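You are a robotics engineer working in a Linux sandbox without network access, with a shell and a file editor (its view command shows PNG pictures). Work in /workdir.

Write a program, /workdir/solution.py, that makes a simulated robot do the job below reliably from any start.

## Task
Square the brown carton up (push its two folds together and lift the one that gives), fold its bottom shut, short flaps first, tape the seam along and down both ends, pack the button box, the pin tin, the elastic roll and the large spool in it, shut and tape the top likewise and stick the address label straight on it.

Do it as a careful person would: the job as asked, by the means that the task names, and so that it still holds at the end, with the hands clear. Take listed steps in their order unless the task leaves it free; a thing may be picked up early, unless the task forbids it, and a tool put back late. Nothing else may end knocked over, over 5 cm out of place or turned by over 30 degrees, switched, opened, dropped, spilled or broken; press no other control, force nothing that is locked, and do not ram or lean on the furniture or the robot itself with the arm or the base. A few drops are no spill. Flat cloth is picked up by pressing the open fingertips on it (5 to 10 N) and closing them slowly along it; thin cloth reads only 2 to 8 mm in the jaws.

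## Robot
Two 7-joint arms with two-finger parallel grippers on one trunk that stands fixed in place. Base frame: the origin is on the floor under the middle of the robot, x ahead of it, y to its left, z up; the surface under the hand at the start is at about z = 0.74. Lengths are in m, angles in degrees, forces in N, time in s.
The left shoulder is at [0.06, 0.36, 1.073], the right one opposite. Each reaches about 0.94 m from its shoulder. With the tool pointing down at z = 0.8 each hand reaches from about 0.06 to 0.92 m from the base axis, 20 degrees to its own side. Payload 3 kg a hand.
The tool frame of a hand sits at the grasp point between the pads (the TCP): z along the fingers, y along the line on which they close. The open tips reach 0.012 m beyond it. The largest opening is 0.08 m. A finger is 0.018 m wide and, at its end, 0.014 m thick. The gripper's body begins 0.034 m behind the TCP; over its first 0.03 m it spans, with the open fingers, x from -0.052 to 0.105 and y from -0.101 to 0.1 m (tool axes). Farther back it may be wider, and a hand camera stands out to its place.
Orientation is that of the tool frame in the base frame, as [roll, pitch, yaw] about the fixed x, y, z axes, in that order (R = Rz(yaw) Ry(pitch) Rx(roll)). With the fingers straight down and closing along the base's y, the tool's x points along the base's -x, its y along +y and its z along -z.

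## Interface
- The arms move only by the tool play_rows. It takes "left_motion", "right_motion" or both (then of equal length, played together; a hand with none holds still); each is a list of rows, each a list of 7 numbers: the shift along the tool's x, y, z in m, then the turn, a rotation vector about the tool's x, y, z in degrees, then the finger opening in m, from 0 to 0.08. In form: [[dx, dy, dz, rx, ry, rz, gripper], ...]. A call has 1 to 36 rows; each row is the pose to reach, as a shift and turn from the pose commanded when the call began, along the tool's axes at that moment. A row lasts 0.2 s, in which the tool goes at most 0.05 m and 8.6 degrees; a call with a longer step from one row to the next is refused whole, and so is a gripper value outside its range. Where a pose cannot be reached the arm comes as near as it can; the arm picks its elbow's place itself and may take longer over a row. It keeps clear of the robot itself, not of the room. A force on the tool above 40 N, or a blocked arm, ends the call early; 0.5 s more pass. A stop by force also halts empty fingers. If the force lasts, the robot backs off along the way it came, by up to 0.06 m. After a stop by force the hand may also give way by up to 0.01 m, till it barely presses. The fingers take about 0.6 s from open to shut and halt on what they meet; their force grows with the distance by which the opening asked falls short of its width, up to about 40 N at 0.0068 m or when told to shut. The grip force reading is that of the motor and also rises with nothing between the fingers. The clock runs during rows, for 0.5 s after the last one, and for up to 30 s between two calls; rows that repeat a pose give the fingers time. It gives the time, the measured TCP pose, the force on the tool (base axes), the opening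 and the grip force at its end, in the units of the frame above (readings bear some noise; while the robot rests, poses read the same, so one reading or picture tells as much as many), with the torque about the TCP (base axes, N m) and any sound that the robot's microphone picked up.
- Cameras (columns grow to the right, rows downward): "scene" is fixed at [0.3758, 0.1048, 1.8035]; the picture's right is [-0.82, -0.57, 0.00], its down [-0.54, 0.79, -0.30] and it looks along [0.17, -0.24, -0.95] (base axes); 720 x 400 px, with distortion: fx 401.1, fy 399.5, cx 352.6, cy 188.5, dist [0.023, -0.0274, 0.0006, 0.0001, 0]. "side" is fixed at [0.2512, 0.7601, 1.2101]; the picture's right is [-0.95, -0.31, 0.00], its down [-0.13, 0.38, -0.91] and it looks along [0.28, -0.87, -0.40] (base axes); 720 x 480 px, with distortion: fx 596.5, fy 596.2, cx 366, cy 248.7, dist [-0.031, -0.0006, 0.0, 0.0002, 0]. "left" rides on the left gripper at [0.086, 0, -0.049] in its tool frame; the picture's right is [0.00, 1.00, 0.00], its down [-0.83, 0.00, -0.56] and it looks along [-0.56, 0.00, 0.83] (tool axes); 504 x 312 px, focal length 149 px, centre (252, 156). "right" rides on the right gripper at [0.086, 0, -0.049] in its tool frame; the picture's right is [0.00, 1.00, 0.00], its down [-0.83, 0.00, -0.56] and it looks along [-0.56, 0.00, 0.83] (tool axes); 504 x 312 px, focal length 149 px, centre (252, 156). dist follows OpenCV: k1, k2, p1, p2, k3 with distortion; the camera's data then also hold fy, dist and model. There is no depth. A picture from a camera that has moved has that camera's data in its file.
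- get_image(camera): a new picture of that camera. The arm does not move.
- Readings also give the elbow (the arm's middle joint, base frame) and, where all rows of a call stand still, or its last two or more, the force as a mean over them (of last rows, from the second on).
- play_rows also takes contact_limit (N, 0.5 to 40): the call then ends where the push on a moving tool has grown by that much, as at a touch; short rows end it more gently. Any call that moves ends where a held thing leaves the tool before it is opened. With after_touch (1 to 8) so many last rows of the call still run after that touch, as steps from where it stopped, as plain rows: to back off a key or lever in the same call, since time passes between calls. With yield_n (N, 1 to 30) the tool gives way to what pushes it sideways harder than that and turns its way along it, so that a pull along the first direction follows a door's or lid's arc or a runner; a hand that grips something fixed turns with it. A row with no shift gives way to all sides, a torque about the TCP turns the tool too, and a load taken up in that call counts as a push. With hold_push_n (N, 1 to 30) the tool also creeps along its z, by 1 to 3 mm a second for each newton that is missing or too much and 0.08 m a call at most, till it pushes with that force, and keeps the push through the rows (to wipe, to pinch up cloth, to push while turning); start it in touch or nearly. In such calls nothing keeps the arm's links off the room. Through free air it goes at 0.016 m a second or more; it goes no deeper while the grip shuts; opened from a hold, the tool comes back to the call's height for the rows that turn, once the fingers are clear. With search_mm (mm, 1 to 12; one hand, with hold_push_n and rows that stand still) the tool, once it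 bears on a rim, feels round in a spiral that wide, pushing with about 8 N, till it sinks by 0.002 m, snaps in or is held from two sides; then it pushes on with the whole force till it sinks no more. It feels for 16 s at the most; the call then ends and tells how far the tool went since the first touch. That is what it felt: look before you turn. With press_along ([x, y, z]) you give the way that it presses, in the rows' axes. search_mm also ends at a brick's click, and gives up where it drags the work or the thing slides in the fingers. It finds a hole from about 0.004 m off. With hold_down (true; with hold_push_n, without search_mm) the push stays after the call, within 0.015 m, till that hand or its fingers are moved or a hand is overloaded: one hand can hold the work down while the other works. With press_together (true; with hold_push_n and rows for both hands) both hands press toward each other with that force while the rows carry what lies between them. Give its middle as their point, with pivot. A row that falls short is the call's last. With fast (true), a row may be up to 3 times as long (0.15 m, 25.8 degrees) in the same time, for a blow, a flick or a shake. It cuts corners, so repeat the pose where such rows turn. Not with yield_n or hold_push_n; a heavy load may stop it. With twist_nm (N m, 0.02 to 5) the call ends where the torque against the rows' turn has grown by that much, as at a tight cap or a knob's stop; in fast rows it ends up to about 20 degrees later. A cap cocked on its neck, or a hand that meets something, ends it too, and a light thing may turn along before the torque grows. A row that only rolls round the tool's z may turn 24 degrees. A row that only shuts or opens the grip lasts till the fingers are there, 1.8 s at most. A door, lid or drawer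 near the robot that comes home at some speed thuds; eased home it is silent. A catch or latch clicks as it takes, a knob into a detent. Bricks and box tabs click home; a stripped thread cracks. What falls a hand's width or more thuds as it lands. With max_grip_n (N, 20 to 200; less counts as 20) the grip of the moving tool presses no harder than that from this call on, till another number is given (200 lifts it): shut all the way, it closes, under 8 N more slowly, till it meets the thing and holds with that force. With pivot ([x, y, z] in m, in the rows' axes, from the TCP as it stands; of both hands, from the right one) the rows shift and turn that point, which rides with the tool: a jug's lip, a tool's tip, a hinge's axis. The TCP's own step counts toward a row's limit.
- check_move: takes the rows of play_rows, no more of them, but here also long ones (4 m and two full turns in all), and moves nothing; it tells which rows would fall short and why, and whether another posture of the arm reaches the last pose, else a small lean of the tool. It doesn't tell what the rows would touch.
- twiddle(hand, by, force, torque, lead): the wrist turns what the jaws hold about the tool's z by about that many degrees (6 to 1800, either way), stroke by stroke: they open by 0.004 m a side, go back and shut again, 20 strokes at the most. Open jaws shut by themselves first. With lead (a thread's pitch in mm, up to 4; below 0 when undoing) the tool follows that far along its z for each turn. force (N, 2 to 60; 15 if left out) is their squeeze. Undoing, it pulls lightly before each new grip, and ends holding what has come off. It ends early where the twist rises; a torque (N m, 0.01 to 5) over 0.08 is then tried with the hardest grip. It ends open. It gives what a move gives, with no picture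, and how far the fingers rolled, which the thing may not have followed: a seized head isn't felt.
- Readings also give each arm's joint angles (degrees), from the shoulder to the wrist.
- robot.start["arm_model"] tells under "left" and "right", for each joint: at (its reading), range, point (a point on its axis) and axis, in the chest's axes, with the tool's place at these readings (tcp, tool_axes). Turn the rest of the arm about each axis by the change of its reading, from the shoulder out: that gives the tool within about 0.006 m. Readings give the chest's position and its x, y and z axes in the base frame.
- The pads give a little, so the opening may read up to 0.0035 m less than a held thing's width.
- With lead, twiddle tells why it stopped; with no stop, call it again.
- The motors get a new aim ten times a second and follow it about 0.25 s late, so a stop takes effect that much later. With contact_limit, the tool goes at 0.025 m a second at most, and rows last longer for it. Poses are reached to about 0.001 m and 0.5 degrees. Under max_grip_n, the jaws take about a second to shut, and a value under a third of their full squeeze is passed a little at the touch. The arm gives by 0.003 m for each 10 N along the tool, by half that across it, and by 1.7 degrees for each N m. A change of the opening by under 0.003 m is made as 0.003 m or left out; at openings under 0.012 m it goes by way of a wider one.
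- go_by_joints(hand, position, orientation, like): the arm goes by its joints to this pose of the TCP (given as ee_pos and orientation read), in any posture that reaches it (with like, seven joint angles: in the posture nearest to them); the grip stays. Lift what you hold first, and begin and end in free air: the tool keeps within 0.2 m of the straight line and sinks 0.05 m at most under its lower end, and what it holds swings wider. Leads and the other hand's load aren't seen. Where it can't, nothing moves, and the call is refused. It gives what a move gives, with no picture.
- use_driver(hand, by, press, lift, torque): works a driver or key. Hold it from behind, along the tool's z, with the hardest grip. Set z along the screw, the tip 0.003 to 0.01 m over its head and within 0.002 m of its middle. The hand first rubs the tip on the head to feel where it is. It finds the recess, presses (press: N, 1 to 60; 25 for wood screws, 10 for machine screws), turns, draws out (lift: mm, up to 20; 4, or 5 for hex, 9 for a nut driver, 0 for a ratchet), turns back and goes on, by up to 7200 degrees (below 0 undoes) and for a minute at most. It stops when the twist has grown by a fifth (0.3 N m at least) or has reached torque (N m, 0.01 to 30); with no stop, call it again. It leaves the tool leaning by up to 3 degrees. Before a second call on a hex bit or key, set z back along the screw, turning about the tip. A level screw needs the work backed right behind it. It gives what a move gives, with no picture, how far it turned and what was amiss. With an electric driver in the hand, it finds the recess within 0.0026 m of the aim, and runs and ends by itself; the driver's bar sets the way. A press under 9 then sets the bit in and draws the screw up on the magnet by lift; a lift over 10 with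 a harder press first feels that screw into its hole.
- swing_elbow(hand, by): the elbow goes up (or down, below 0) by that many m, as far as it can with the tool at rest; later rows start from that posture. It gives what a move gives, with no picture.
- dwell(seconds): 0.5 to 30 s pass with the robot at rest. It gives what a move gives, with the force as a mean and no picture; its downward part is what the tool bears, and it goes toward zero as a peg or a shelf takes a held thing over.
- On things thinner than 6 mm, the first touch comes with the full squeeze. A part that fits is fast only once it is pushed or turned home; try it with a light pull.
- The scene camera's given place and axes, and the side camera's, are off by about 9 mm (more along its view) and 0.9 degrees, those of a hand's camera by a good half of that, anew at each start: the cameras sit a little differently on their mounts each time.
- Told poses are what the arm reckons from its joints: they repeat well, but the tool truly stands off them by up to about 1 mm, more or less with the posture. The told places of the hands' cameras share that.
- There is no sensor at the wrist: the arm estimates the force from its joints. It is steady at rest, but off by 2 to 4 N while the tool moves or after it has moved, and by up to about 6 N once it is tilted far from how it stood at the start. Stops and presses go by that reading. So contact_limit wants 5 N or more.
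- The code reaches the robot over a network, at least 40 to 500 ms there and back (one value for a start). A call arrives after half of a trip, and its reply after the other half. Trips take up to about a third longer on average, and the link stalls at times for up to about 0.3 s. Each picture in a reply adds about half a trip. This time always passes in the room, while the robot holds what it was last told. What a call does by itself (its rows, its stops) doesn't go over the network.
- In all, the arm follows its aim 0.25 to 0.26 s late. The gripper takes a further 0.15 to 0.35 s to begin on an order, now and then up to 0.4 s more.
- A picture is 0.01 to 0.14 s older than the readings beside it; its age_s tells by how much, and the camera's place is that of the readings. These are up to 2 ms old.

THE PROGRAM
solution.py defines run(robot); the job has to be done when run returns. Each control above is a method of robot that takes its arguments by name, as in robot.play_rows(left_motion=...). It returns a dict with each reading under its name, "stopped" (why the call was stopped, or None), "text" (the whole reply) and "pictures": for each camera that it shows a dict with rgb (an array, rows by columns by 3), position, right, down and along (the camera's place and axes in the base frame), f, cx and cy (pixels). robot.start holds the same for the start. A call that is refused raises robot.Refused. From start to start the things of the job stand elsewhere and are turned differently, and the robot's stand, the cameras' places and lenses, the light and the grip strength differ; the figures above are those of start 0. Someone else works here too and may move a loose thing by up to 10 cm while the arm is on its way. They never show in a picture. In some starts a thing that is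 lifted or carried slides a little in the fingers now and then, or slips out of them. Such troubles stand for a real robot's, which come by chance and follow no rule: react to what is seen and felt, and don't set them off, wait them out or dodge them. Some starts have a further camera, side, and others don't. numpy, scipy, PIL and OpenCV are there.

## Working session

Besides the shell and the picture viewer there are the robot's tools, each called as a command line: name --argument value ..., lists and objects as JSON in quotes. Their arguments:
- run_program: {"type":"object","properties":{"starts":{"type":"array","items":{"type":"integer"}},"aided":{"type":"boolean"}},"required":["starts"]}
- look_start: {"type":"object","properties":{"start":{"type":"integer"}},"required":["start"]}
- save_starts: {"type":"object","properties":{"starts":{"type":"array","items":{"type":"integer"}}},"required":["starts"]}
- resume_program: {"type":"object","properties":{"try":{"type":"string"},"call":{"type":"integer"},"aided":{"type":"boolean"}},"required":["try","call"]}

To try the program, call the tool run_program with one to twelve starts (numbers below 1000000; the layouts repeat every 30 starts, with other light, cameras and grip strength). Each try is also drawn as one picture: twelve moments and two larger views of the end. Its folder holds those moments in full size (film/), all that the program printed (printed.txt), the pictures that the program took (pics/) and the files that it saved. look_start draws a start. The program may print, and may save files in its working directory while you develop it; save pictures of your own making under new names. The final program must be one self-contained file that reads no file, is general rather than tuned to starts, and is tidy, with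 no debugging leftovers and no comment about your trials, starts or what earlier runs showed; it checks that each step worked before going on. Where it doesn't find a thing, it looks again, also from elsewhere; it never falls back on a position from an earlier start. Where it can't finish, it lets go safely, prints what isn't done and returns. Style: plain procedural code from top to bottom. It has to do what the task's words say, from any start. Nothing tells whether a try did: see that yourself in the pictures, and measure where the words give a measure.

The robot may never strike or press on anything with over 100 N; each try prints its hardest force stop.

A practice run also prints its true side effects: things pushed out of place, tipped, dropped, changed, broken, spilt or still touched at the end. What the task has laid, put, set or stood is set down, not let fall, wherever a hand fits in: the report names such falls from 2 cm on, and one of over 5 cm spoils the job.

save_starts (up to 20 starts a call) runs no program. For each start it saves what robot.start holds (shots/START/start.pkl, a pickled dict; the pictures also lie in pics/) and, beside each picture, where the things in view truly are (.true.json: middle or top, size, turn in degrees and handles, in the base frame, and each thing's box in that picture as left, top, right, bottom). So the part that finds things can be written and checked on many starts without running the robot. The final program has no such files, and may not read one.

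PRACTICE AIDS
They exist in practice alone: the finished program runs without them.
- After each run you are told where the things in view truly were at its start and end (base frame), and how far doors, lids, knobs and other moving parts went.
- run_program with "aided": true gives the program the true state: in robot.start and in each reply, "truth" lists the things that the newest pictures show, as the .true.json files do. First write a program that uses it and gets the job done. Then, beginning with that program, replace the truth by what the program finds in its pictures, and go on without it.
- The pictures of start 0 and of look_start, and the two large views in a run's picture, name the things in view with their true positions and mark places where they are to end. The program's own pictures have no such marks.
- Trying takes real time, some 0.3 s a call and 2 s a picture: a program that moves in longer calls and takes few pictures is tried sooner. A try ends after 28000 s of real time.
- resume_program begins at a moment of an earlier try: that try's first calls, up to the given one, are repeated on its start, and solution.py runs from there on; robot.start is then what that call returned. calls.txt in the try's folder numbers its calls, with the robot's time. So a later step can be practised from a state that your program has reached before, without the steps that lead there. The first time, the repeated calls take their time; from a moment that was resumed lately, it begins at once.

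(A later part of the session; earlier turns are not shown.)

```bash
cd /workdir; cat src/10_base.py src/50_carton.py
```

```text
"""Set up a flat carton, tape its bottom, pack four notions in it, tape its top and label it."""
import re

import cv2
import numpy as np
from scipy.optimize import least_squares
from scipy.spatial.transform import Rotation

X, Y, Z = np.eye(3)
HANDS = ("left", "right")
SIDE = {"left": 1, "right": -1}

TABLE = 0.74
TIP = 0.012                      # the fingertips reach this far beyond the TCP
HALF_LONG, HALF_SHORT = 0.102, 0.072   # from the carton's middle to the mid-planes of its walls
WALL, FLAP, CARD = 0.101, 0.07, 0.0035
UPRIGHT, BOTTOM_UP = 0.105, 0.172      # the height of the long flaps' hinges, either way up
HOME = (0, 5, 0, 125, 0, 50, 0)          # joint angles with the elbow up and the tool down
ASIDE = np.array([0.42, 0.45, 1.1])      # where the left hand leaves the whole table to the right one

# The robot, its last reply, the poses and openings last commanded, and what has been found so far.
S = {}


class Trouble(Exception):
    """A step did not work."""


class Lost(Trouble):
    """What a hand held has left its fingers."""


# ---------------------------------------------------------------- geometry

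def vec(*values):
    return np.array(values, float)


def unit(v):
    return np.asarray(v, float) / np.linalg.norm(v)


def rot(axis, degrees):
    return Rotation.from_rotvec(unit(axis) * np.radians(degrees)).as_matrix()


def heading(yaw):
    return vec(np.cos(np.radians(yaw)), np.sin(np.radians(yaw)), 0)


def wrap(angle, period=360):
    return (angle + period / 2) % period - period / 2


def at(p, z):
    return vec(p[0], p[1], z)


def frame(z, x):
    z = unit(z)
    x = unit(x - z * (x @ z))
    return np.c_[x, np.cross(z, x), z]


def aim(yaw, slope):
    """The tool pointing towards yaw, slope degrees below the horizon, its camera on top."""
    return rot(Z, yaw) @ rot(Y, slope) @ frame(X, Z)


def down(yaw=0):
    """The tool pointing straight down, its camera looking towards yaw."""
    return rot(Z, yaw) @ frame(-Z, -X)


def angle_between(A, B):
    return np.degrees(Rotation.from_matrix(A.T @ B).magnitude())


def yaw_of(direction):
    return np.degrees(np.arctan2(direction[1], direction[0]))


def wrist_turn(hand, A, B):
    """The turn about the upright from A to B that stays within the wrist's range; 0 unless both point down."""
    if max(A[2, 2], B[2, 2]) > -0.8:
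        return 0.0
    middle = -65 * SIDE[hand]
    return wrap(yaw_of(-B[:, 0]) - middle) - wrap(yaw_of(-A[:, 0]) - middle)


def blend(hand, a, b, share):
    spin = wrist_turn(hand, a[1], b[1])
    rest = Rotation.from_matrix(a[1].T @ rot(Z, -spin) @ b[1]).as_rotvec()
    return a[0] + (b[0] - a[0]) * share, rot(Z, spin * share) @ a[1] @ Rotation.from_rotvec(rest * share).as_matrix()


def fingertips(R, opening):
    """The outer corners of the two fingertips, from the TCP."""
    return np.array([[x, y * (opening / 2 + 0.014), TIP] for x in (0.009, -0.009) for y in (1, -1)]) @ R.T


def lowest_point(R, opening):
    corners = fingertips(R, opening)
    return corners[corners[:, 2] < corners[:, 2].min() + 1e-4].mean(0)


# ---------------------------------------------------------------- moving

def measured(hand):
    reply = S["reply"]
    return (np.array(reply[hand + "_ee_pos"]),
            Rotation.from_euler("xyz", reply[hand + "_orientation"], degrees=True).as_matrix())


def force(hand):
    return np.array(S["reply"][hand + "_force"])


def width(hand):
    return S["reply"][hand + "_width"]


def place_of(hand):
    return S["pose"][hand][0]


def turn_of(hand):
    return S["pose"][hand][1]


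def take_reply(reply):
    S["reply"] = reply
    S["heard"] += " ".join(line for line in reply["text"].split("\n") if line.startswith("heard"))


def plan_rows(paths, step, turn):
    """Cuts the hands' lists of waypoints (position, orientation[, opening]) into rows of equal number."""
    now = {hand: S["pose"][hand] for hand in paths}
    opening = dict(S["opening"])
    rows = {hand: [] for hand in paths}
    for i in range(max(len(path) for path in paths.values())):
        goal, count = {}, 1
        for hand, path in paths.items():
            p, R, *grip = path[min(i, len(path) - 1)]
            goal[hand] = (now[hand][0] if p is None else p, now[hand][1] if R is None else R)
            opening[hand] = grip[0] if grip else opening[hand]
            A, B = now[hand][1], goal[hand][1]
            spin = wrist_turn(hand, A, B)
            count = max(count, np.linalg.norm(goal[hand][0] - now[hand][0]) / step,
                        (abs(spin) + angle_between(rot(Z, spin) @ A, B)) / turn)
        count = int(np.ceil(count - 1e-6))
        for hand in paths:
            rows[hand] += [blend(hand, now[hand], goal[hand], k / count) + (opening[hand],)
                           for k in range(1, count + 1)]
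        now = goal
    return rows


def move(left=None, right=None, step=0.045, turn=8.0, hold=0, may_stop=False, **options):
    """Takes the hands through their waypoints together. Tells whether it was stopped, where it may be."""
    paths = {hand: path if isinstance(path, list) else [path]
             for hand, path in zip(HANDS, (left, right)) if path is not None}
    rows = {hand: r + r[-1:] * hold for hand, r in plan_rows(paths, step, turn).items()}
    total, first = len(next(iter(rows.values()))), 0
    while first < total:
        end = first + 1
        while end < min(total, first + 36) and all(angle_between(turn_of(h), rows[h][end][1]) < 170 for h in rows):
            end += 1
        motions = {}
        for hand in rows:
            p0, R0 = S["pose"][hand]
            motions[hand + "_motion"] = [
                np.r_[R0.T @ (p - p0), np.degrees(Rotation.from_matrix(R0.T @ R).as_rotvec()), grip].tolist()
                for p, R, grip in rows[hand][first:end]]
        take_reply(S["robot"].play_rows(**motions, **options))
        stopped = S["reply"]["stopped"]
        slip = re.search(r"row (\d+) \((left|right) hand\): the held thing left", S["reply"]["text"])
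        if slip and slip[2] not in S["picked"] and not S["lifted"]:
            # A flap has slid off the fingers, as it may.
            S["pose"].update({hand: measured(hand) for hand in rows})
            return move(**{hand: rows[hand][first + int(slip[1]) - 1:] for hand in rows}, may_stop=may_stop, **options)
        short = dict(re.findall(r"(left|right) hand out of reach.*?row (\d+)", S["reply"]["text"]))
        end = min([end] + [first + int(row) for row in short.values()])
        for hand in rows:
            p, R, S["opening"][hand] = rows[hand][end - 1]
            if hand in short and not stopped and np.linalg.norm(measured(hand)[0] - p) > 0.012:
                stopped = "a pose is out of reach"
            S["pose"][hand] = measured(hand) if stopped or hand in short else (p, R)
        if stopped and not may_stop:
            raise (Lost if "left the tool" in stopped else Trouble)(stopped)
        if stopped:
            return True
        first = end
    return False


def go(hand, p=None, R=None, opening=None, **options):
    return move(**{hand: (p, R) if opening is None else (p, R, opening)}, **options)


def shift(hand, by, **options):
    return go(hand, place_of(hand) + by, **options)


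def both(poses, **options):
    """Moves through a list of {hand: waypoint}."""
    return move(**{hand: [pose[hand] for pose in poses] for hand in HANDS}, **options)


def touch(hand, by, limit=6, step=0.003):
    """Moves until something is felt."""
    if not shift(hand, by, step=step, contact_limit=limit, may_stop=True):
        raise Trouble(f"the {hand} hand felt nothing where it should have")


def reach(hand, p, R, posture=HOME):
    """Goes through free air by the joints, so that the arm ends near a known posture."""
    orientation = Rotation.from_matrix(R).as_euler("xyz", degrees=True)
    try:
        take_reply(S["robot"].go_by_joints(hand=hand, position=p.tolist(), orientation=orientation.tolist(),
                                           like=list(posture)))
    except S["robot"].Refused:
        go(hand, p, R)
    else:
        S["pose"][hand] = measured(hand)
        if S["reply"]["stopped"]:
            raise (Lost if "left the tool" in S["reply"]["stopped"] else Trouble)(S["reply"]["stopped"])


def within_reach(hand, p):
    """Whether the hand, pointing down, gets to a place over the table."""
    return np.hypot(p[0] - 0.06, p[1] - 0.36 * SIDE[hand]) < 0.79


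def put_back(hand):
    """Sets what the hand holds down where it was picked up."""
    p, R = S["picked"][hand]
    move(**{hand: [(p + 0.1 * Z, R), (p + 0.03 * Z, R)]}, step=0.02)
    go(hand, p, R, step=0.003, hold=1, contact_limit=10, may_stop=True)
    del S["picked"][hand]
    go(hand, opening=min(width(hand) + 0.028, 0.08), hold=4, max_grip_n=200)
    go(hand, p + 0.1 * Z, R, step=0.02)


def wait(seconds):
    take_reply(S["robot"].dwell(seconds=seconds))


def begin(robot):
    S.update(robot=robot, reply=robot.start, heard="", wood={}, picked={}, lifted=False, waiting=list(ITEMS))
    S["mount"] = {hand: np.zeros(6) for hand in HANDS}
    S["pose"] = {hand: measured(hand) for hand in HANDS}
    S["opening"] = {hand: 0.08 for hand in HANDS}
# ---------------------------------------------------------------- the carton's shape

def drag_flat():
    """Slides the flat carton to its place, square to the robot, under the open right fingertips."""
    def grip_yaw():
        yaw = np.clip(0, -40 - min(turn(), 0), 120 - max(turn(), 0))
        return yaw + wrap(S["flat carton"][2] - yaw, 90)

    def turn():
        """The hand turns a little further than the carton, which lags behind."""
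        wanted = -wrap(S["flat carton"][2] - 20, 180) - 20
        return wanted + np.clip(0.2 * wanted, -3.5, 3.5)

    S["flat carton"] = S["carton"]
    close_in("right", "flat carton", lambda name, rise: (at(S[name], TABLE + rise), down(grip_yaw())),
             (0.16, 0.035), "left")
    middle, goal, start_yaw = S["flat carton"], S["flat spot"], grip_yaw()
    go("right", at(middle, TABLE + 0.035), down(start_yaw), step=0.02)
    touch("right", -0.022 * Z)
    low = place_of("right")[2] - 0.004
    go("right", at(middle, low), step=0.002, hold=1)
    move(right=[(at(middle + (goal - middle) * min(1, 1.4 * s) + 0.022 * np.sin(np.pi * s) * X, low),
                 down(start_yaw + turn() * s)) for s in np.linspace(0, 1, 11)[1:]], step=0.015, turn=4, hold=1)
    shift("right", 0.03 * Z, step=0.01)
    S["carton"] = goal


def square_up(opened):
    """Pushes the two folds together, lifts the right one and bends the tube over so that it stays square."""
    x, fold = S["carton"][0], S["carton"][1] + 0.102 + 0.069 * np.cos(np.radians(opened))
    room = float(np.clip(fold - (S["left limit"] - 0.155), 0, 0.12))

    def stop(y, lean, z):
        R = rot(X, -lean) @ down(-90)
        tip = vec(x, y, TABLE + z + 0.0012 + 0.018 * np.sin(np.radians(lean)))
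        return tip - R @ vec(-0.009, 0, TIP), R, 0.0

    def lifter(y, a, more=0.0, press=1.0):
        wall = rot(X, -a) @ -Y
        corner = vec(x, y - 0.202, TABLE + CARD) + 0.14 * wall
        squeeze = np.interp(a, (0, 5, 10, 17, 30, 45, 78, 100),
                            (0.012, 0.025 + more, 0.026 + more, 0.0205, 0.006, 0.003, 0.002, 0))
        load = np.interp(a, (55, 75, 105, 130), (0, 0.0045, 0.005, 0.002))
        R = rot(X, -np.interp(a, (32, 72), (8, 45))) @ down(90)
        contact = vec(-0.009, 0, TIP - np.interp(a, (0, 10, 45), (0.002, 0.0055, 0.012)))
        return corner + press * (squeeze * Y - load * wall) - R @ contact, R, 0.0

    def both_at(a, more=0.0, gap=0.0):
        y = fold - room * np.interp(a, (max(opened, 36), max(opened, 36) + 16), (0, 1))
        lean, z = np.interp(a, (50, 64, 78), (0, 27, 29)), np.interp(a, (24, 34, 64, 78), (0, 0.003, 0.003, 0.007))
        return {"left": stop(y + 0.45 * gap, lean, z), "right": lifter(y - gap, a, more)}

    clear = both_at(opened, gap=0.026)
    both([{hand: (p + rise * Z, R, 0.0) for hand, (p, R, _) in clear.items()} for rise in (0.2, 0.03)])
    for more in (0.0, 0.003, 0.005, None):
        both([clear], step=0.008)
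        if more is None:
            raise Trouble("the carton's folds do not give")
        both([both_at(opened)], step=0.004, hold=1)
        if opened:
            break
        if not both([both_at(a, more) for a in np.arange(1, 31, 1.5)], hold=2, may_stop=True):
            if force("left")[1] - force("right")[1] < 32:
                break
            both([both_at(a) for a in (25, 20, 15, 10, 5, 0)])
    both([both_at(a) for a in np.arange(opened or 32, 85, 2)], step=0.009, turn=4, hold=1)
    fold -= room
    press = np.interp(force("right")[2], (19, 35), (1, 0.4))
    move(right=lifter(fold, 84, press=press))
    move(left=[stop(fold + 0.02, 29, 0.02), stop(fold + 0.05, 27, 0.12), stop(fold + 0.16, 0, 0.3)], step=0.03)
    move(right=[lifter(fold, a, press=press) for a in range(86, 135, 3)], hold=12, may_stop=True)
    move(right=[lifter(fold, a, press=-0.5) for a in range(126, 81, -4)]
         + [(lifter(fold, 82)[0] + vec(0, -0.02, 0.05), None)])
    S["carton"] = vec(x, fold - 0.11, 0)


def wall_hold(middle, yaw, reach, roll, offset):
    """Both hands' fingertips on two opposite walls, which face left and right of the heading yaw."""
    across = heading(yaw + 90)
    up = rot(across, roll) @ Z
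    poses = {}
    for hand in HANDS:
        outward = SIDE[hand] * across
        R = frame(-outward * np.cos(np.radians(14)) - up * np.sin(np.radians(14)), up)
        poses[hand] = (middle + offset + outward * reach - R @ vec(0.009, 0, TIP), R, 0.03)
    return poses


def tip_over(half_width, grip, roll, heights):
    """Lifts the carton between both hands and turns it a quarter forwards.

    grip is where the fingertips lie, ahead of and above the walls' middle; heights are those of
    that middle over the table before, during and after the turn.
    """
    def pose(p, height, heading_now, angle, gap):
        offset = rot(Z, heading_now) @ rot(Y, angle) @ vec(grip[0], 0, grip[1])
        return wall_hold(at(p, TABLE + height), heading_now, half_width + gap, roll + angle, offset)

    middle, yaw, goal, goal_yaw = S["carton"], S["carton"][2], S["spot"], 0
    before, during, after = heights
    squeeze = -0.005
    above = pose(middle, before + 0.17, yaw, 0, 0.05)
    both([{hand: (above[hand][0], rot(X, -SIDE[hand] * 50) @ down(0), 0.03) for hand in HANDS}]
         * bool(turn_of("left")[2, 2] < -0.8) + [above, pose(middle, before + 0.03, yaw, 0, 0.025)])
    both([pose(middle, before, yaw, 0, 0.012)], step=0.02)
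    both([pose(middle, before, yaw, 0, squeeze)], step=0.004, hold=1)
    S["lifted"] = True
    both([pose(middle, before + 0.01, yaw, 0, squeeze)], step=0.005)
    both([pose(middle, during, yaw, 0, squeeze)]
         + [pose(middle + (goal - middle) * s, during, yaw + (goal_yaw - yaw) * s, 90 * s, squeeze)
            for s in np.linspace(0, 1, 16)[1:]]
         + [pose(goal, after + 0.008, goal_yaw, 90, squeeze)], step=0.02)
    both([pose(goal, after - 0.001, goal_yaw, 90, squeeze)], step=0.003, hold=1)
    S["lifted"] = False
    both([pose(goal, after - 0.001, goal_yaw, 90, 0.012)], step=0.004)
    both([pose(goal, after + 0.02, goal_yaw, 90, 0.025), pose(goal, after + 0.14, goal_yaw, 90, 0.05)], may_stop=True)
    S["carton"] = goal


def on_flap(hinge, outward, angle, radius, R, gap=0.0, opening=0.0):
    """The leading fingertip on the outer face of a flap that is turned in by angle, radius from its hinge."""
    s, c = np.sin(np.radians(angle)), np.cos(np.radians(angle))
    along, normal = Z * c - outward * s, outward * c + Z * s
    corners = fingertips(R, opening)
    leading = corners.mean(0) - np.sign(R[:, 1] @ outward) * opening / 2 * R[:, 1]
    return (hinge + along * (radius - leading @ along)
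            + normal * (CARD / 2 + gap - (corners @ normal).min()), R, opening)


def fold_short_flaps(height):
    """Folds in the two short flaps, on the left and the right, together, so that the carton stays put."""
    middle, yaw, hinge_height = S["carton"], S["carton"][2] - 90, TABLE + height - 0.004

    def pose(angle, gap=0.0, rise=0.0):
        poses = {}
        for hand in HANDS:
            outward = SIDE[hand] * heading(yaw + 90)
            R = rot(heading(yaw), -SIDE[hand] * 48) @ down(yaw)
            poses[hand] = on_flap(at(middle, hinge_height + rise) + outward * HALF_LONG, outward, angle, 0.045, R, gap)
        return poses

    both([pose(0, 0.04, 0.09), pose(0, 0.02)])
    both([pose(a) for a in np.linspace(0, 105, 16)], step=0.007, hold=5)
    both([pose(a) for a in np.linspace(105, 40, 7)] + [pose(30, 0.02, 0.03), pose(0, 0.04, 0.09)], step=0.02)


def holding_pose(height, along, across, direction, slope, rise):
    """The left fingertips, spread, on the carton's top; direction and slope tell how the hand points."""
    R = aim(S["carton"][2] + direction, slope)
    p = placed(vec(along, across, height + CARD / 2 + rise), S["carton"])
    return p - lowest_point(R, 0.06), R, 0.06


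def shut_long_flaps(height):
    """Folds in both long flaps and leaves the left hand astride the seam, holding them down."""
    middle, yaw, hinge_height = S["carton"], S["carton"][2], TABLE + height

    def pose(hand, angle, gap=0.0, rise=0.0):
        outward = SIDE[hand] * heading(yaw + 90)
        R = rot(heading(yaw), -SIDE[hand] * 55) @ down(yaw - SIDE[hand] * 90)
        hinge = at(middle, hinge_height + rise) + outward * HALF_SHORT + 0.025 * heading(yaw)
        return on_flap(hinge, outward, angle, 0.055, R, gap)

    def poses(*values):
        return {hand: pose(hand, *values) for hand in HANDS}

    def sweep(angle, gap=0.0, rise=0.0):
        hinge = at(middle, hinge_height + rise) + HALF_SHORT * heading(yaw + 90) - 0.066 * heading(yaw)
        return on_flap(hinge, heading(yaw + 90), angle, 0.05, aim(yaw - 47, 40), gap, 0.06)

    both([poses(0, 0.05, 0.09), poses(0, 0.03)])
    both([poses(a) for a in np.linspace(0, 96, 16)], step=0.007, hold=10)
    move(left=[pose("left", a) for a in (80, 60, 40, 20)] + [pose("left", 0, 0.05, 0.1)], step=0.02)
    reach("left", *sweep(0, 0.04, 0.1)[:2], (41, 34, -2, 111, 126, 19, -2))
    move(left=[sweep(10, 0.02, 0.02), sweep(20, 0.005)])
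    move(left=[sweep(a) for a in range(25, 90, 8)]
         + [holding_pose(height, -0.062, v, -47, 40, h) for v, h in ((0.03, 0.002), (0, 0.002), (0, -0.01))],
         step=0.007, hold=1)
    move(right=[pose("right", 90, 0.02), pose("right", 0, 0.05, 0.1)], step=0.02)


def crease_short_flaps(height):
    """Bends each short flap far in, between the right fingers astride its wall, so that it stays down."""
    middle, yaw, hinge_height = S["carton"], S["carton"][2] - 90, TABLE + height - 0.004
    across, R = heading(yaw + 90), down(yaw)
    for side in (1, -1):
        wall = middle + side * HALF_LONG * across - 0.036 * heading(yaw)
        astride, low = wall - side * 0.011 * across, hinge_height - 0.014
        go("right", at(astride, hinge_height + 0.065), R, 0.042)
        go("right", at(astride, low + 0.016), step=0.012)
        go("right", at(astride, low), step=0.005, hold=1)
        for inward, opening in ((0.013, 0.03), (0.007, 0.018)):
            go("right", at(wall - side * inward * across, low), opening=opening, hold=3, may_stop=True)
        wait(1.5)
        go("right", at(astride, low), opening=0.042, hold=3)
        go("right", at(astride, hinge_height + 0.065), step=0.02)


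def swing_round(height, goal):
    """Turns and slides the standing carton by a long flap."""
    def pose(share, rise):
        now = S["carton"] + (goal - S["carton"]) * share
        return placed(vec(0, HALF_SHORT, height + FLAP - 0.014 + rise), now), down(now[2])

    go("right", *pose(0, 0.06), 0.05)
    go("right", *pose(0, 0), step=0.02)
    go("right", opening=0.0, hold=4)
    if not 0.001 < width("right") < 0.008:
        raise Trouble("the long flap is not between the fingers")
    move(right=[pose(s, 0.001) for s in np.linspace(0, 1, 16)] + [pose(1, 0)], step=0.012, hold=2)
    go("right", opening=0.04, hold=3)
    go("right", *pose(1, 0.06))
    S["carton"] = goal
```

```bash
cd /workdir; cat src/60_tape.py src/70_pack.py src/80_label.py
```

```text
# ---------------------------------------------------------------- taping

GUN_GRIP = vec(-0.041, -0.0172, 0.025)    # on its handle, from its middle, the roller lying ahead
ROLLER = vec(-0.181, -0.034, -0.004)      # in the tool's axes
END = HALF_LONG + CARD / 2


def gun_rest_pose(rise):
    return placed(GUN_GRIP + rise * Z, S["tape gun"]), down(S["tape gun"][2])


def gun_carry_pose():
    return at(S["tape spot"] + vec(-0.08, -0.2, 0), 1.08), rot(X, 90) @ down(0)


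def gun_pose(height, s, rise, swing):
    """The roller s beyond the carton's middle and rise over its top, the gun swung away by swing."""
    across = heading(S["carton"][2] + 90)
    R = rot(across, -swing) @ frame(across, Z)
    return placed(vec(s, 0, height + CARD / 2 + rise), S["carton"]) - R @ ROLLER, R


def gun_seat():
    """How wide the handle shows under the camera, and down to which row it shows between the fingers."""
    red = look("right")["maps"][map_of("red"), :, 130:375] > 0
    widths = red.sum(1)
    return widths[20:120].mean(), 150 + np.clip(widths[150:300] / (0.5 * widths[200:230].mean() + 1), 0, 1).sum()


def take_gun():
    """Grips and lifts the gun. Returns how it sat in the fingers."""
    for _ in range(3):
        close_in("right", "tape gun", lambda name, rise: gun_rest_pose(rise), (0.16, 0.07))
        go("right", *gun_rest_pose(0.045), 0.05, step=0.02)
        if not go("right", *gun_rest_pose(0), step=0.015, hold=1, may_stop=True):
            go("right", opening=0.0, hold=5)
            if 0.018 < width("right") < 0.026:
                seat = gun_seat()
                S["tape gun"] = S.setdefault("gun's place", S["tape gun"])
                S["picked"]["right"] = gun_rest_pose(0)
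                shift("right", 0.02 * Z, step=0.005)
                shift("right", 0.08 * Z, step=0.02)
                return seat
            go("right", opening=0.05, hold=4)
        shift("right", 0.1 * Z)
    raise Trouble("the tape gun's handle does not come between the fingers")


def find_lost_gun():
    S["picked"].pop("right", None)
    look_around("right", "tape gun")


def bring_gun(height):
    """Brings the gun to the carton's far wall, and grips it anew if it has slid in the fingers on the way."""
    way = [gun_carry_pose(), gun_pose(height, 0.1, 0.13, 30), gun_pose(height, END + 0.04, 0.06, -12)]
    for _ in range(5):
        try:
            seat = take_gun()
            move(right=way[0], step=0.02)
            move(right=way[1:], step=0.03)
            now = gun_seat()
            if abs(now[0] - seat[0]) < 0.14 * seat[0] and abs(now[1] - seat[1]) < 5:
                return
            move(right=way[::-1], step=0.03)
            put_back("right")
        except Lost:
            find_lost_gun()
    raise Trouble("the tape gun keeps slipping")


def seam_is_taped(views, height):
    pieces = [grid(0.012, 0.008, height + CARD / 2) + s * X for s in np.linspace(-0.08, 0.08, 5)]
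    return all(scores(views, (patch(piece, "tape"), []), S["carton"])[0] > 0.1 for piece in pieces)


def tape_seam(height):
    """Lays a strip up the far wall, along the seam and down the near wall, while the left hand holds the flaps.

    Tells whether the tape was heard to run from the far wall on, in one piece.
    """
    along = heading(S["carton"][2])

    def gun(*values):
        return gun_pose(height, *values)

    def corner(side, angle, swing, radius):
        s, c = np.sin(np.radians(angle)), np.cos(np.radians(angle))
        return gun(side * (END - 0.003 + (radius + 0.003) * s), -0.003 + (radius + 0.003) * c, swing)

    def holder(*values):
        return holding_pose(height, *values)

    def roll(poses, normal, gap, last_gap, step):
        """Rolls through poses, functions of the roller's gap, closing in wherever its push is too light."""
        free = force("right") @ normal
        for pose in poses:
            go("right", *pose(gap), step=0.004, hold=1)
            while force("right") @ normal - free < 4.5 and gap > last_gap:
                gap -= step
                go("right", *pose(gap), hold=1)
        return gap

    def roll_on_wall(side, rises, swing, gap):
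        poses = [lambda gap, rise=rise: gun(side * (END + gap), rise, swing) for rise in rises]
        return roll(poses, side * along, gap, -0.008, 0.0015)

    def cut(gap, free):
        """Swings the gun upright, the roller on the near wall, until the blade parts the tape."""
        for swing in (42, 37, 32, 27, 22):
            go("right", *gun(-END - gap, -0.049, swing), step=0.012, turn=4, hold=1)
            while "snap" not in S["heard"] and (free - force("right")) @ along < 3 and gap > -0.008:
                gap -= 0.0015
                go("right", *gun(-END - gap, -0.049, swing), hold=1)
            if "snap" in S["heard"]:
                return swing
        raise Trouble("the tape does not cut")

    on_seam, beside_seam = (-0.062, 0, -47, 40), (0.0, 0.055, -90, 35)
    S["heard"] = ""
    go("right", *gun(END + 0.025, -0.048, -22), step=0.03)
    gap = roll_on_wall(1, (-0.048, -0.03, -0.008), -30, 0.004)
    started = "rip" in S["heard"]
    move(right=[corner(1, a, -a / 3, np.interp(a, (0, 90), (0.012, gap + 0.003))) for a in (72, 54, 36, 18, 0)],
         step=0.004, turn=4, hold=1)
    low = roll([lambda gap: gun(END - 0.011, gap, 0)], Z, 0.011, 0.001, 0.001)
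    go("right", *gun(0.015, low - 0.0005, 12), step=0.008, hold=1)

    move(left=[holder(*on_seam, 0.03), holder(-0.062, 0.1, -60, 40, 0.05), holder(0, 0.1, -90, 35, 0.04),
               holder(*beside_seam, 0.01)], step=0.02)
    go("left", *holder(*beside_seam, -0.013), step=0.005, hold=1)

    go("right", *gun(0.003 - END, low - 0.003, 55), step=0.008, hold=1)
    move(right=[corner(-1, a, 55 + a / 3, 0.014) for a in (30, 60, 90)] + [gun(-END - 0.014, -0.011, 85)],
         step=0.005, turn=4, hold=1)
    free = force("right")
    gap = roll_on_wall(-1, (-0.011, -0.024, -0.037, -0.049), 82, 0.007)
    whole, S["heard"] = started and "snap" not in S["heard"], ""
    swing = cut(gap + 0.002, free)
    move(right=[gun(-END - 0.04, -0.049, swing), gun(-END - 0.05, 0.08, swing)], step=0.015)
    move(left=[holder(*beside_seam, 0.03), holder(0, 0.15, -90, 45, 0.15)], step=0.02)
    go("right", *gun_carry_pose(), step=0.02)
    return whole
# ---------------------------------------------------------------- packing

RIM = TABLE + UPRIGHT

# Each item's width in the jaws, its height, where it is gripped (behind its middle and below its top),
# the grip's pose in the carton, and the item's colour.
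PACKING = {"button box": (0.048, 0.024, (0.012, 0.001), vec(0.046, 0.012, 0), "blue"),
           "pin tin": (0.044, 0.02, (0.012, 0.0005), vec(-0.046, 0.014, -180), "yellow"),
           "elastic roll": (0.054, 0.024, (0, 0.001), vec(-0.002, -0.022, -45), "grey"),
           "large spool": (0.04, 0.056, (0, 0.006), vec(-0.002, 0.029, -45), "grey"),
           "fallen spool": (0.056, 0.04, (0, 0.008), vec(0.003, 0.012, 0), "grey")}


def spread_long_flaps():
    """Bends both long flaps far out and down, so that they stay level and a hand can come down to the rim."""
    middle, yaw = S["carton"], S["carton"][2]

    def pose(angle, gap=0.0, rise=0.0):
        poses = {}
        for hand in HANDS:
            outward = SIDE[hand] * heading(yaw + 90)
            R = rot(heading(yaw), -SIDE[hand] * 15) @ down(yaw - SIDE[hand] * 90)
            poses[hand] = on_flap(at(middle, RIM + rise) + outward * HALF_SHORT, -outward, angle, 0.052, R, gap)
        return poses

    both([pose(0, -0.05, 0.12), pose(0, 0.012, 0.04)])
    both([pose(0, 0.012)], step=0.015)
    both([pose(a) for a in np.linspace(0, 156, 24)], step=0.008, hold=15)
    both([pose(a) for a in np.linspace(156, 80, 10)] + [pose(80, 0.02, 0.1)], step=0.02)


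def raise_long_flap(side):
    """Stands a level long flap up again, turning it about its hinge between the right fingers."""
    hinge, yaw = placed(vec(0.03, side * HALF_SHORT, UPRIGHT), S["carton"]), S["carton"][2]

    def way(angle):
        return rot(heading(yaw), side * angle) @ Z

    def pose(angle, lean, depth):
        """The flap's edge on the outer finger, depth from its tip; angle and lean count inwards from the upright."""
        gap = 0.025 * np.tan(np.radians(lean - angle))
        p = hinge + FLAP * way(angle) + (TIP - depth) * way(lean) + gap / 2 * way(lean + 90)
        return p, rot(heading(yaw), side * lean) @ down(yaw)

    move(right=[(at(pose(-87, -32, -0.1)[0], 1.0), None, 0.066), pose(-87, -32, -0.1), pose(-87, -32, -0.015)])
    go("right", *pose(-87, -32, 0.026), step=0.012)
    go("right", opening=0.039, hold=2)
    move(right=[pose(-32 - np.degrees(np.arctan((g - CARD) / 0.025)), -32, 0.023) + (g,)
                for g in np.linspace(0.033, 0.013, 6)], step=0.003)
    go("right", *pose(-32, -32, 0.021), 0.0, step=0.004, hold=3)
    if not 0.001 < width("right") < 0.008:
        raise Trouble("the long flap is not between the fingers")
    move(right=[pose(a, a, 0.021) for a in range(-22, 29, 10)], turn=5, hold=20)
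    move(right=[pose(a, a, 0.021) for a in (15, 0, -12)])
    go("right", opening=0.04, hold=2)
    go("right", *pose(-12, -12, -0.08))


def clearance(p, R, opening, points):
    """How far the fingers, the body and the camera of a hand stay from these points."""
    q = (points - p) @ R
    q[:, 1] = abs(q[:, 1])
    parts = (((0, opening / 2 + 0.01, -0.012), (0.01, 0.01, 0.024)), ((-0.012, 0, -0.066), (0.04, 0.1, 0.03)),
             ((0.07, 0, -0.066), (0.04, 0.022, 0.03)))
    return min((abs(q - middle) - half).max(1).min() for middle, half in parts)


def item_grip(hand, name, rise):
    """The hand rise over its grip on an item, turned and leant so that it clears everything around."""
    size, height, (behind, below) = PACKING[name][:3]
    around = np.vstack([placed(grid(0.07, 0.06, LABEL_HEIGHT, 15) + 0.014 * X, S["label"]),
                        placed(grid(HALF_LONG, HALF_SHORT + FLAP, UPRIGHT, 21), S["carton"]),
                        *map(outline, S["waiting"])])
    first = wrap(SIDE[hand] * S[name][2] + 45, 180) - 45
    yaws = (-45, -90, 0, -135, 45) if name in ROUND else [yaw for yaw in (first, first - 180) if yaw < 80]
    grips = [(at(S[name] - behind * heading(yaw), TABLE + BOARD - sunk(name) + height - below),
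              rot(heading(yaw), lean) @ down(yaw)) for lean in (0, 8, -8) for yaw in SIDE[hand] * np.array(yaws)]
    p, R = max(grips, key=lambda grip: min(0.001, clearance(*grip, size + 0.02, around)))
    return p + rise * Z, R


def take_item(hand, name):
    """Grips an item lightly. Tells as what it was found."""
    for _ in range(3):
        name = close_in(hand, name, lambda name, rise: item_grip(hand, name, rise), (0.135, 0.045))
        size = PACKING[name][0]
        go(hand, *item_grip(hand, name, 0.03), size + 0.02, step=0.012)
        if not go(hand, *item_grip(hand, name, 0), step=0.006, hold=1, contact_limit=8, may_stop=True):
            go(hand, opening=0.0, hold=6, max_grip_n=20)
            if abs(width(hand) - size) < 0.007:
                S["picked"][hand] = S["pose"][hand]
                return name
            go(hand, opening=size + 0.02, hold=4)
        shift(hand, 0.1 * Z)
    raise Trouble(f"the {name} does not come between the fingers")


def let_into_carton(hand, name):
    """Carries the held item over the carton and lets it in, as low as the hand can go."""
    size, height, _, goal, _ = PACKING[name]
    goal, carry = goal * (1, SIDE[hand], SIDE[hand]), RIM + 0.04 + height

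    def over_carton(share, z, aside=0.0):
        return at(placed(at(goal * share, 0), S["carton"]) + aside * Y, z), down(S["carton"][2] + goal[2])

    shift(hand, 0.02 * Z, step=0.006)
    move(**{hand: [(at(place_of(hand), carry), None), over_carton(0.7, carry, 0.2), over_carton(0.7, carry)]},
         step=0.025)
    move(**{hand: [over_carton(0.7, RIM + 0.015), over_carton(1, RIM - 0.01)]}, step=0.012)
    for limit in (7, 12):
        go(hand, *over_carton(1, RIM - 0.04), step=0.003, contact_limit=limit, may_stop=True)
        if place_of(hand)[2] < RIM - 0.0325:
            break
    if place_of(hand)[2] - height > TABLE + 0.056:
        raise Trouble(f"the {name} does not go low enough into the carton")
    del S["picked"][hand]
    go(hand, opening=size + 0.006, hold=4, max_grip_n=200)
    move(**{hand: [over_carton(0.7, RIM + 0.015), over_carton(0.7, RIM + 0.055)]}, step=0.025)


def share_in_carton(hand, colour):
    """Looks into the carton from above and tells how much of its floor shows a colour."""
    over = placed(vec(0.03, 0, 0.26), S["carton"])
    move(**{hand: [(at(place_of(hand), over[2]), None), (over, down(S["carton"][2]), 0.08)]})
    view = look(hand)
    shift(hand, 0.2 * Y)
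    floor = project(view, placed(grid(HALF_LONG - 0.006, HALF_SHORT - 0.006, 0.025, 40), S["carton"]))
    return np.mean(sample(view["maps"][map_of(colour)], floor) > 0)


def pack(hand, name, shares):
    """Puts an item in the carton; shares holds how much of each colour has been seen there."""
    colour = PACKING[name][4]
    S["waiting"].remove(name)
    for _ in range(4):
        name = take_item(hand, name)
        try:
            let_into_carton(hand, name)
        except Lost:
            del S["picked"][hand]
        S[name] = at(place_of(hand), S[name][2])
        share = share_in_carton(hand, colour)
        if share > shares.get(colour, 0) + 0.03:
            shares[colour] = share
            return
        name = look_around(hand, name)
    raise Trouble(f"the {name} keeps slipping")
# ---------------------------------------------------------------- labelling

LABEL_END = 0.038                # the part of the label that is turned up in the grip
TAKING_POSTURE, LAYING_POSTURE = (20, 30, 10, 120, -115, 36, 45), (56, 38, 0, 98, -80, 40, 32)


def label_hold(bend, yaw):
    """The left fingers over and under the label's end, which is turned up at the point bend."""
    R = aim(yaw, 38) @ rot(Z, -90)
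    return bend - (TIP + 0.021) * R[:, 2], R


def take_label():
    """Pinches the end that stands over the feeder's edge and peels the label off."""
    def viewpoint(name, rise):
        return placed(vec(-0.06, 0, rise), S[name]), aim(S[name][2], 72)

    close_in("left", "label", viewpoint, (0.21, 0.15))
    shift("left", 0.05 * Z)
    yaw, along = S["label"][2], heading(S["label"][2])
    bend = placed(vec(LABEL_END - LABEL_LONG / 2, 0, LABEL_HEIGHT), S["label"])
    reach("left", *label_hold(bend - 0.08 * along + 0.1 * Z, yaw), TAKING_POSTURE)
    go("left", *label_hold(bend - 0.04 * along, yaw), 0.058)
    go("left", *label_hold(bend, yaw), step=0.008, hold=1)
    go("left", opening=0.0, hold=5)
    far = bend + (LABEL_LONG - LABEL_END) * along
    move(left=[label_hold(far - rot(heading(yaw + 90), a) @ (far - bend), yaw) for a in (10, 20, 30, 40)]
         + [label_hold(bend + 0.025 * along + 0.08 * Z, yaw)], step=0.007)
    shift("left", 0.08 * Z, step=0.02)


def lay_label():
    """Lays the label on lengthwise, far end first, holds that end down, lets go and presses it on all over."""
    middle, yaw, top = S["carton"], S["carton"][2], RIM + 0.0005
    along, across = heading(yaw), heading(yaw + 90)
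    far = at(middle, top) + LABEL_LONG / 2 * along

    def hold(angle, rise=0.0):
        return label_hold(far + rise * Z - rot(across, angle) @ along * (LABEL_LONG - LABEL_END - 0.001), yaw)

    def presser(s, height, opening=0.0, lean=0):
        R = rot(across, lean) @ down(yaw + 180)
        return at(middle, top + height) + s * along - lowest_point(R, opening), R, opening

    reach("left", *hold(52, 0.07), LAYING_POSTURE)
    go("left", *hold(52, 0.01), step=0.025)
    move(left=[hold(a) for a in (52, 42, 32, 22, 12, 4)], step=0.006, hold=1)
    reach("right", *presser(0.07, 0.1, 0.0, 15)[:2])
    go("right", *presser(0.04, 0.012, 0.02, 15), step=0.025)
    go("right", *presser(0.04, -0.003, 0.02, 15), step=0.004, hold=1)
    go("left", opening=0.012, hold=4)
    shift("left", -0.025 * along, step=0.004)
    shift("left", -0.02 * along + 0.025 * Z, step=0.02, may_stop=True)
    shift("left", 0.16 * across + 0.05 * Z, may_stop=True)
    rest("left")
    go("right", *presser(0.04, 0.015, 0.02, 15), step=0.01)
    for opening in (0.0, 0.042):
        move(right=[presser(s, height, opening) for s in np.linspace(0.046, -0.046, 5)
                    for height in (0.018, 0.004, -0.003, -0.003, -0.003, 0.018)], step=0.025)
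    go("right", *presser(0, 0.12, 0.042))


def label_is_straight(views):
    label = slab(LABEL_LONG / 2, LABEL_SHORT / 2, UPRIGHT + CARD / 2, "white", 0.005), []
    pose, score = fit(views, label, S["carton"], 0.03, 15)
    return score > GOOD and abs(pose[2] - S["carton"][2]) < 6
```

```bash
cd /workdir; cat src/90_run.py src/40_finding.py
```

```text
# ---------------------------------------------------------------- the job

def find_things():
    survey()
    plan_places()


def open_carton():
    rest("left")
    for _ in range(5):
        drag_flat()
        see_carton(THINGS["flat carton"])
        off = S["carton"] - S["flat spot"]
        if np.hypot(*off[:2]) < 0.02 and abs(off[2]) < 3.5:
            break
    else:
        raise Trouble("the flat carton does not slide to its place")
    opened = 0
    for _ in range(3):
        square_up(opened)
        opened = see_tube()
        if opened > 70:
            return
    raise Trouble("the carton does not stay square")


def turn_bottom_up():
    tip_over(HALF_LONG + CARD / 2, (-0.02, 0.042), -25, (0.0735, 0.155, 0.1205))
    S["carton"] = at(S["carton"], 90)
    see_carton(carton(BOTTOM_UP, 0, 0))


def swing_to(height, short, goal):
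    for _ in range(3):
        swing_round(height, goal)
        see_carton(carton(height, 0, short))
        off = S["carton"] - goal
        if np.hypot(*off[:2]) < 0.012 and abs(off[2]) < 6:
            return
    raise Trouble("the carton does not slide to its place")


def fold_shut(height, taping_x):
    fold_short_flaps(height)
    see_carton(carton(height, 0, 50))
    for _ in range(3):
        crease_short_flaps(height)
        views = see_carton(carton(height, 0, 85))
        if flap_angles(views, height, 0, 85, X).min() >= 78:
            break
    else:
        raise Trouble("the short flaps do not stay down")
    swing_to(height, 85, at(S["tape spot"], min(13, (taping_x - S["tape spot"][0]) / 0.0036 - 1)))
    hold_shut(height)


def hold_shut(height):
    shut_long_flaps(height)
    rest("right")
    pose, score = fit([look(hand) for hand in HANDS], carton(height, 90, 90), S["carton"], 0.014, 7)
    if score < GOOD - 0.1:
        raise Trouble("the long flaps are not shut")
    S["carton"] = pose


def tape_shut(height):
    for attempt in range(3):
        if attempt:
            hold_shut(height)
        bring_gun(height)
        whole = False
        try:
            whole = tape_seam(height)
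            put_back("right")
        except Lost:
            find_lost_gun()
            take_gun()
            put_back("right")
        del S["gun's place"]
        if seam_is_taped(see_carton(carton(height, 90, 90)), height) and (whole or attempt == 2):
            return
    raise Trouble("the tape does not cover the seam")


def turn_upright():
    tip_over(HALF_SHORT + CARD / 2, (-0.02, 0.02), -25, (0.1205, 0.172, 0.104))
    tip_over(HALF_SHORT + CARD / 2, (-0.03, 0.02), -80, (0.104, 0.132, 0.0535))
    see_carton(carton(UPRIGHT, 0, 0))


def pack_all():
    farthest = PACKING["button box"][3]
    if not within_reach("left", S["carton"] + farthest) and within_reach("left", S["pack spot"] + farthest):
        swing_to(UPRIGHT, 0, S["pack spot"])
    spread_long_flaps()
    see_carton(carton(UPRIGHT, -87, 0))
    hand = "left" if within_reach("left", S["carton"] + farthest - 0.005 * X) else "right"
    if hand == "right":
        go("left", ASIDE)
    shares = {}
    for name in ITEMS:
        pack(hand, name, shares)
    see_carton(carton(UPRIGHT, -87, 0))


def stand_flaps_up():
    go("left", ASIDE)
    for side in (-1, 1):
        raise_long_flap(side)
    see_carton(carton(UPRIGHT, 0, 0))
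    swing_to(UPRIGHT, 0, at(S["spot"], 90))


def stick_label():
    take_label()
    lay_label()
    if not label_is_straight(see_carton(carton(UPRIGHT, 90, 90))):
        raise Trouble("the label is not to be seen lying straight on the carton")


def let_go():
    """Sets down what the hands hold, opens them and lifts them clear."""
    if S["lifted"]:
        move(**{hand: (place_of(hand) - 0.15 * Z, None) for hand in HANDS}, step=0.004, contact_limit=8, may_stop=True)
        move(**{hand: (place_of(hand) + 0.04 * SIDE[hand] * Y, None) for hand in HANDS}, step=0.005, may_stop=True)
    for hand in HANDS:
        if hand not in S["picked"]:
            go(hand, opening=max(width(hand), 0.03), hold=3, may_stop=True)
        go(hand, at(place_of(hand), max(place_of(hand)[2], 1.03)), step=0.02, may_stop=True)
    for hand in list(S["picked"]):
        go(hand, at(S["picked"][hand][0], 1.0), S["picked"][hand][1], step=0.02)
        put_back(hand)


STEPS = (("finding the things", find_things),
         ("squaring the carton up", open_carton),
         ("turning it bottom up", turn_bottom_up),
         ("folding its bottom shut", lambda: fold_shut(BOTTOM_UP, 0.605)),
         ("taping its bottom", lambda: tape_shut(BOTTOM_UP)),
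         ("turning it upright", turn_upright),
         ("packing", pack_all),
         ("standing its flaps up", stand_flaps_up),
         ("folding its top shut", lambda: fold_shut(UPRIGHT, 0.583)),
         ("taping its top", lambda: tape_shut(UPRIGHT)),
         ("labelling", stick_label))


def run(robot):
    begin(robot)
    for done, (_, step) in enumerate(STEPS):
        try:
            step()
        except (Trouble, robot.Refused) as trouble:
            print(f"Stopped: {trouble}. Not done: {', '.join(name for name, _ in STEPS[done:])}.")
            try:
                let_go()
            except (Trouble, robot.Refused) as trouble:
                print(f"The hands could not be cleared: {trouble}.")
            return
# ---------------------------------------------------------------- finding

ITEMS = ("button box", "pin tin", "elastic roll", "large spool")
ROUND = ITEMS[2:]
SPOOL = ("large spool", "fallen spool")
GOOD = 0.35                      # a thing counts as found from this score on

# Where each thing is searched for at first: a pose, and the spans in x, y and yaw around it.
AREAS = {"flat carton": (vec(0.6, -0.2, 15), (0.22, 0.25, 90)), "tape gun": (vec(0.6, -0.5, 0), (0.22, 0.2, 60)),
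         "label": (vec(0.7, 0.07, 0), (0.22, 0.22, 60)), "board": (vec(0.55, 0.12, 0), (0.2, 0.24, 90))}


def look_from(left, right):
    move(left=left, right=right)
    return [look(hand) for hand in HANDS]


def overview(x, y):
    """Pictures from both hands, the cameras pointing straight down on either side of a place."""
    return look_from(*[(vec(x, y + 0.2 * side, 1.05), rot(Y, 33) @ down(0), 0.08) for side in (1, -1)])


def spans_of(name, distance, turn):
    return distance, distance, 0 if name in ROUND else turn


def survey():
    """Finds the table's edge and all things, and with them how the hands' cameras truly sit."""
    views = look_from((vec(0.42, 0.15, 1.1), down(0)), (vec(0.42, -0.35, 1.1), down(0)))
    views += overview(0.62, -0.12) + overview(0.52, 0)
    for hand in HANDS:
        find_pads([view for view in views if view["hand"] == hand])
    S["edge"] = search(views, table_edge(), vec(0.4, -0.15, 0), (0.16, 0, 0), 0.002, 1)[0][0]
    elsewhere = [(0.62, 0.08), (0.58, -0.24)]
    for name in (*AREAS, *ITEMS):
        pose, spans = AREAS.get(name) or (S["board"], spans_of(name, 0.13, 90))
        S[name], score = find(views, THINGS[name], pose, spans)
        while score < GOOD and elsewhere:
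            views += overview(*elsewhere.pop(0))
            S[name], score = find(views, THINGS[name], pose, spans)
        if score < GOOD:
            raise Trouble(f"the {name} is not to be seen")
    views += look_from((at(S["board"], 0.98), down(-90)), gun_rest_pose(0.2))
    views += look_from((at(S["board"], 1.0), down(0)), (at(S["flat carton"] - 0.08 * Y, 0.98), down(90)))
    hub = edges(*circle(0.0355, 0.054), closed=True), []
    names = [name for name in (*AREAS, *ITEMS) if name != "tape gun"]
    poses = refine(views, [THINGS[name] for name in names] + [hub],
                   [S[name] for name in names] + [at(placed(HUB, S["tape gun"]), 0)], views[:2])
    S.update(zip(names, poses))
    S["carton"] = S["flat carton"]


def plan_places():
    """Chooses where the carton lies, is turned over, packed and taped, between the gun and the things on the left."""
    edge, right = S["edge"], placed(HUB, S["tape gun"])[1] + 0.055
    things = np.r_[placed(rim(0.1, 0.085, 0, 9), S["board"]), placed(rim(0.075, 0.059, 0, 9) + 0.013 * X, S["label"])]

    def left(x):
        return things[things[:, 0] < x + 0.16, 1].min(initial=0.2)

    def place(x, room_right, room_left, wish=-0.2):
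        low, high = right + room_right, left(x) - room_left
        return vec(x, np.clip(wish, low, high) if low <= high else (low + high) / 2, 0)

    S["flat spot"] = place(edge + 0.105, 0.2, 0.215)
    if abs(S["large spool"][0] - S["flat spot"][0]) < 0.055:
        S["flat spot"][1] = min(S["flat spot"][1], S["large spool"][1] - 0.328)
    S["left limit"] = left(edge + 0.105)
    S["spot"] = place(max(edge + 0.115, 0.46), 0.215, 0.205)
    S["pack spot"] = place(max(edge + 0.09, 0.46), 0.15, 0.19, -0.16)
    S["tape spot"] = place(0.58 + 0.45 * (edge - 0.395), 0.13, 0.15)


def rest_pose(hand):
    """Clear of the carton, with the camera turned to it."""
    x, y, _ = S["carton"]
    return vec(np.clip(x - 0.04, 0.42, 0.56), y + SIDE[hand] * 0.34, 1.08), rot(X, -SIDE[hand] * 20) @ down(0)


def rest(*hands):
    hands = [hand for hand in hands if np.linalg.norm(place_of(hand) - rest_pose(hand)[0]) > 0.04
             or angle_between(turn_of(hand), rest_pose(hand)[1]) > 5]
    if hands:
        move(**{hand: [(at(place_of(hand), max(place_of(hand)[2], 1.05)), None), (rest_pose(hand)[0], None, 0.08)]
                for hand in hands}, may_stop=True)
    for hand in hands:
        reach(hand, *rest_pose(hand))


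def spot_carton(views, thing, span=0.024):
    """The carton's pose and score: near where it should be, else anywhere around."""
    near = fit(views, thing, S["carton"], span, 8)
    if near[1] > GOOD + 0.12:
        return near
    far = find(views, thing, S["carton"], (0.14, 0.14, 45))
    return far if far[1] > near[1] + 0.05 else near


def see_carton(thing):
    """Updates the carton's pose from both cameras, the hands standing back. Returns the views."""
    rest(*HANDS)
    views = [look(hand) for hand in HANDS]
    pose, score = spot_carton(views, thing)
    if score < GOOD:
        views = look_from(*[(place_of(hand) + vec(-0.08, -0.08 * SIDE[hand], 0.05), None) for hand in HANDS])
        pose, score = spot_carton(views, thing)
    if score < GOOD:
        raise Trouble("the carton does not look as it should")
    S["carton"] = pose
    return views


def see_tube():
    """Updates the pose of the carton that lies on a long wall, and returns how far its short walls have risen."""
    rest(*HANDS)
    views = [look(hand) for hand in HANDS]
    for angles in ((85,), (0, 16, 28, 42, 60)):
        (pose, score), angle = max(((spot_carton(views, tube(a)), a) for a in angles), key=lambda found: found[0][1])
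        if score > GOOD:
            S["carton"] = pose
            return angle
    raise Trouble("the carton does not look as it should")


def flap_angles(views, height, long, short, pair):
    """How far the long (pair is Y) or short (X) flaps are turned in, judged by their free edges."""
    faces, found = carton(height, long, short)[1], []
    for way in (pair, -pair):
        others = [face for face in faces if not np.allclose(face[0], flap(height, way, 0)[0])]
        angles = np.arange(-110, 120, 2)
        fits = [scores(views, (edges(*face[[1, 2, 3, 0]]), others + [face]), S["carton"])[0]
                for face in (flap(height, way, angle) for angle in angles)]
        found.append(angles[np.argmax(fits)])
    return np.array(found)


def relative(points, pose):
    """The inverse of placed."""
    return (points - at(pose, TABLE)) @ rot(Z, pose[2])


def sunk(name):
    """How far an item stands below the board's top, which it may have left."""
    off_board = (abs(relative(at(S[name], 0), S["board"])[:2]) > (0.1, 0.085)).any()
    return BOARD * (name not in AREAS and off_board)


def as_it_lies(name):
    model, faces = THINGS[name]
    return np.c_[model[:, :3] - sunk(name) * Z, model[:, 3:]], [face - sunk(name) * Z for face in faces]


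def outline(name):
    model = as_it_lies(name)[0]
    return placed(model[model[:, 7] > 0, :3], S[name])


def without_others(view):
    """Blanks the open carton, the label and the items that still wait, so that none passes for the one in search."""
    bodies = [outline(name) for name in S["waiting"] + ["label"]]
    bodies.append(placed(np.r_[rectangle(HALF_LONG, HALF_SHORT, 0), rectangle(HALF_LONG, HALF_SHORT, UPRIGHT)],
                         S["carton"]))
    for body in bodies:
        view["maps"][:, spanned(view, body)] = -1
    return view


def look_around(hand, name):
    """Searches for a thing that is not where it was, from high over several places. Tells as what it was found."""
    middle, views = at(vec(S["edge"] + 0.2, S[name][1]), S[name][2]), []
    go(hand, at(place_of(hand), max(place_of(hand)[2], 1.0)), opening=0.08, may_stop=True)
    for back, aside in ((0.1, 0), (0.03, 0.14), (0.06, -0.12)):
        go(hand, vec(middle[0] - back, middle[1] + aside * SIDE[hand], 1.06), rot(Y, 18) @ down(0), may_stop=True)
        views.append(look(hand) if name in AREAS else without_others(look(hand)))
        if len(views) > 1:
            found = {form: find(views, THINGS[form], middle, (0.25, *spans_of(form, 0.3, 180)[1:]))
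                     for form in (SPOOL if name in SPOOL else [name])}
            form = max(found, key=lambda form: found[form][1])
            pose, score = found[form]
            if score > GOOD + 0.08:
                S[form] = at(pose, wrap(pose[2]))
                return form
    raise Trouble(f"the {name} is not to be seen")


def still_there(eye, name):
    """Looks at a thing again and updates its pose. Tells whether it lies about where it did."""
    before = S[name]
    pose, score = fit([look(eye)], as_it_lies(name), before, 0.016, spans_of(name, 0, 9)[2])
    if score < GOOD - 0.07:
        return False
    S[name] = at(pose, before[2]) if name in ROUND else pose
    return np.hypot(*(S[name] - before)[:2]) < 0.012 and abs(S[name][2] - before[2]) < 7


def close_in(hand, name, viewpoint, rises, eye=None):
    """Comes down on a thing, looking at each of the rises, and starts anew wherever it is not as expected."""
    for _ in range(4):
        reach(hand, *viewpoint(name, rises[0]))
        for rise in rises:
            if go(hand, *viewpoint(name, rise), 0.08, step=0.03, may_stop=True) or not still_there(eye or hand, name):
                break
        else:
            return name
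        name = look_around(hand, name)
    raise Trouble(f"the {name} does not stay where it is seen")
```

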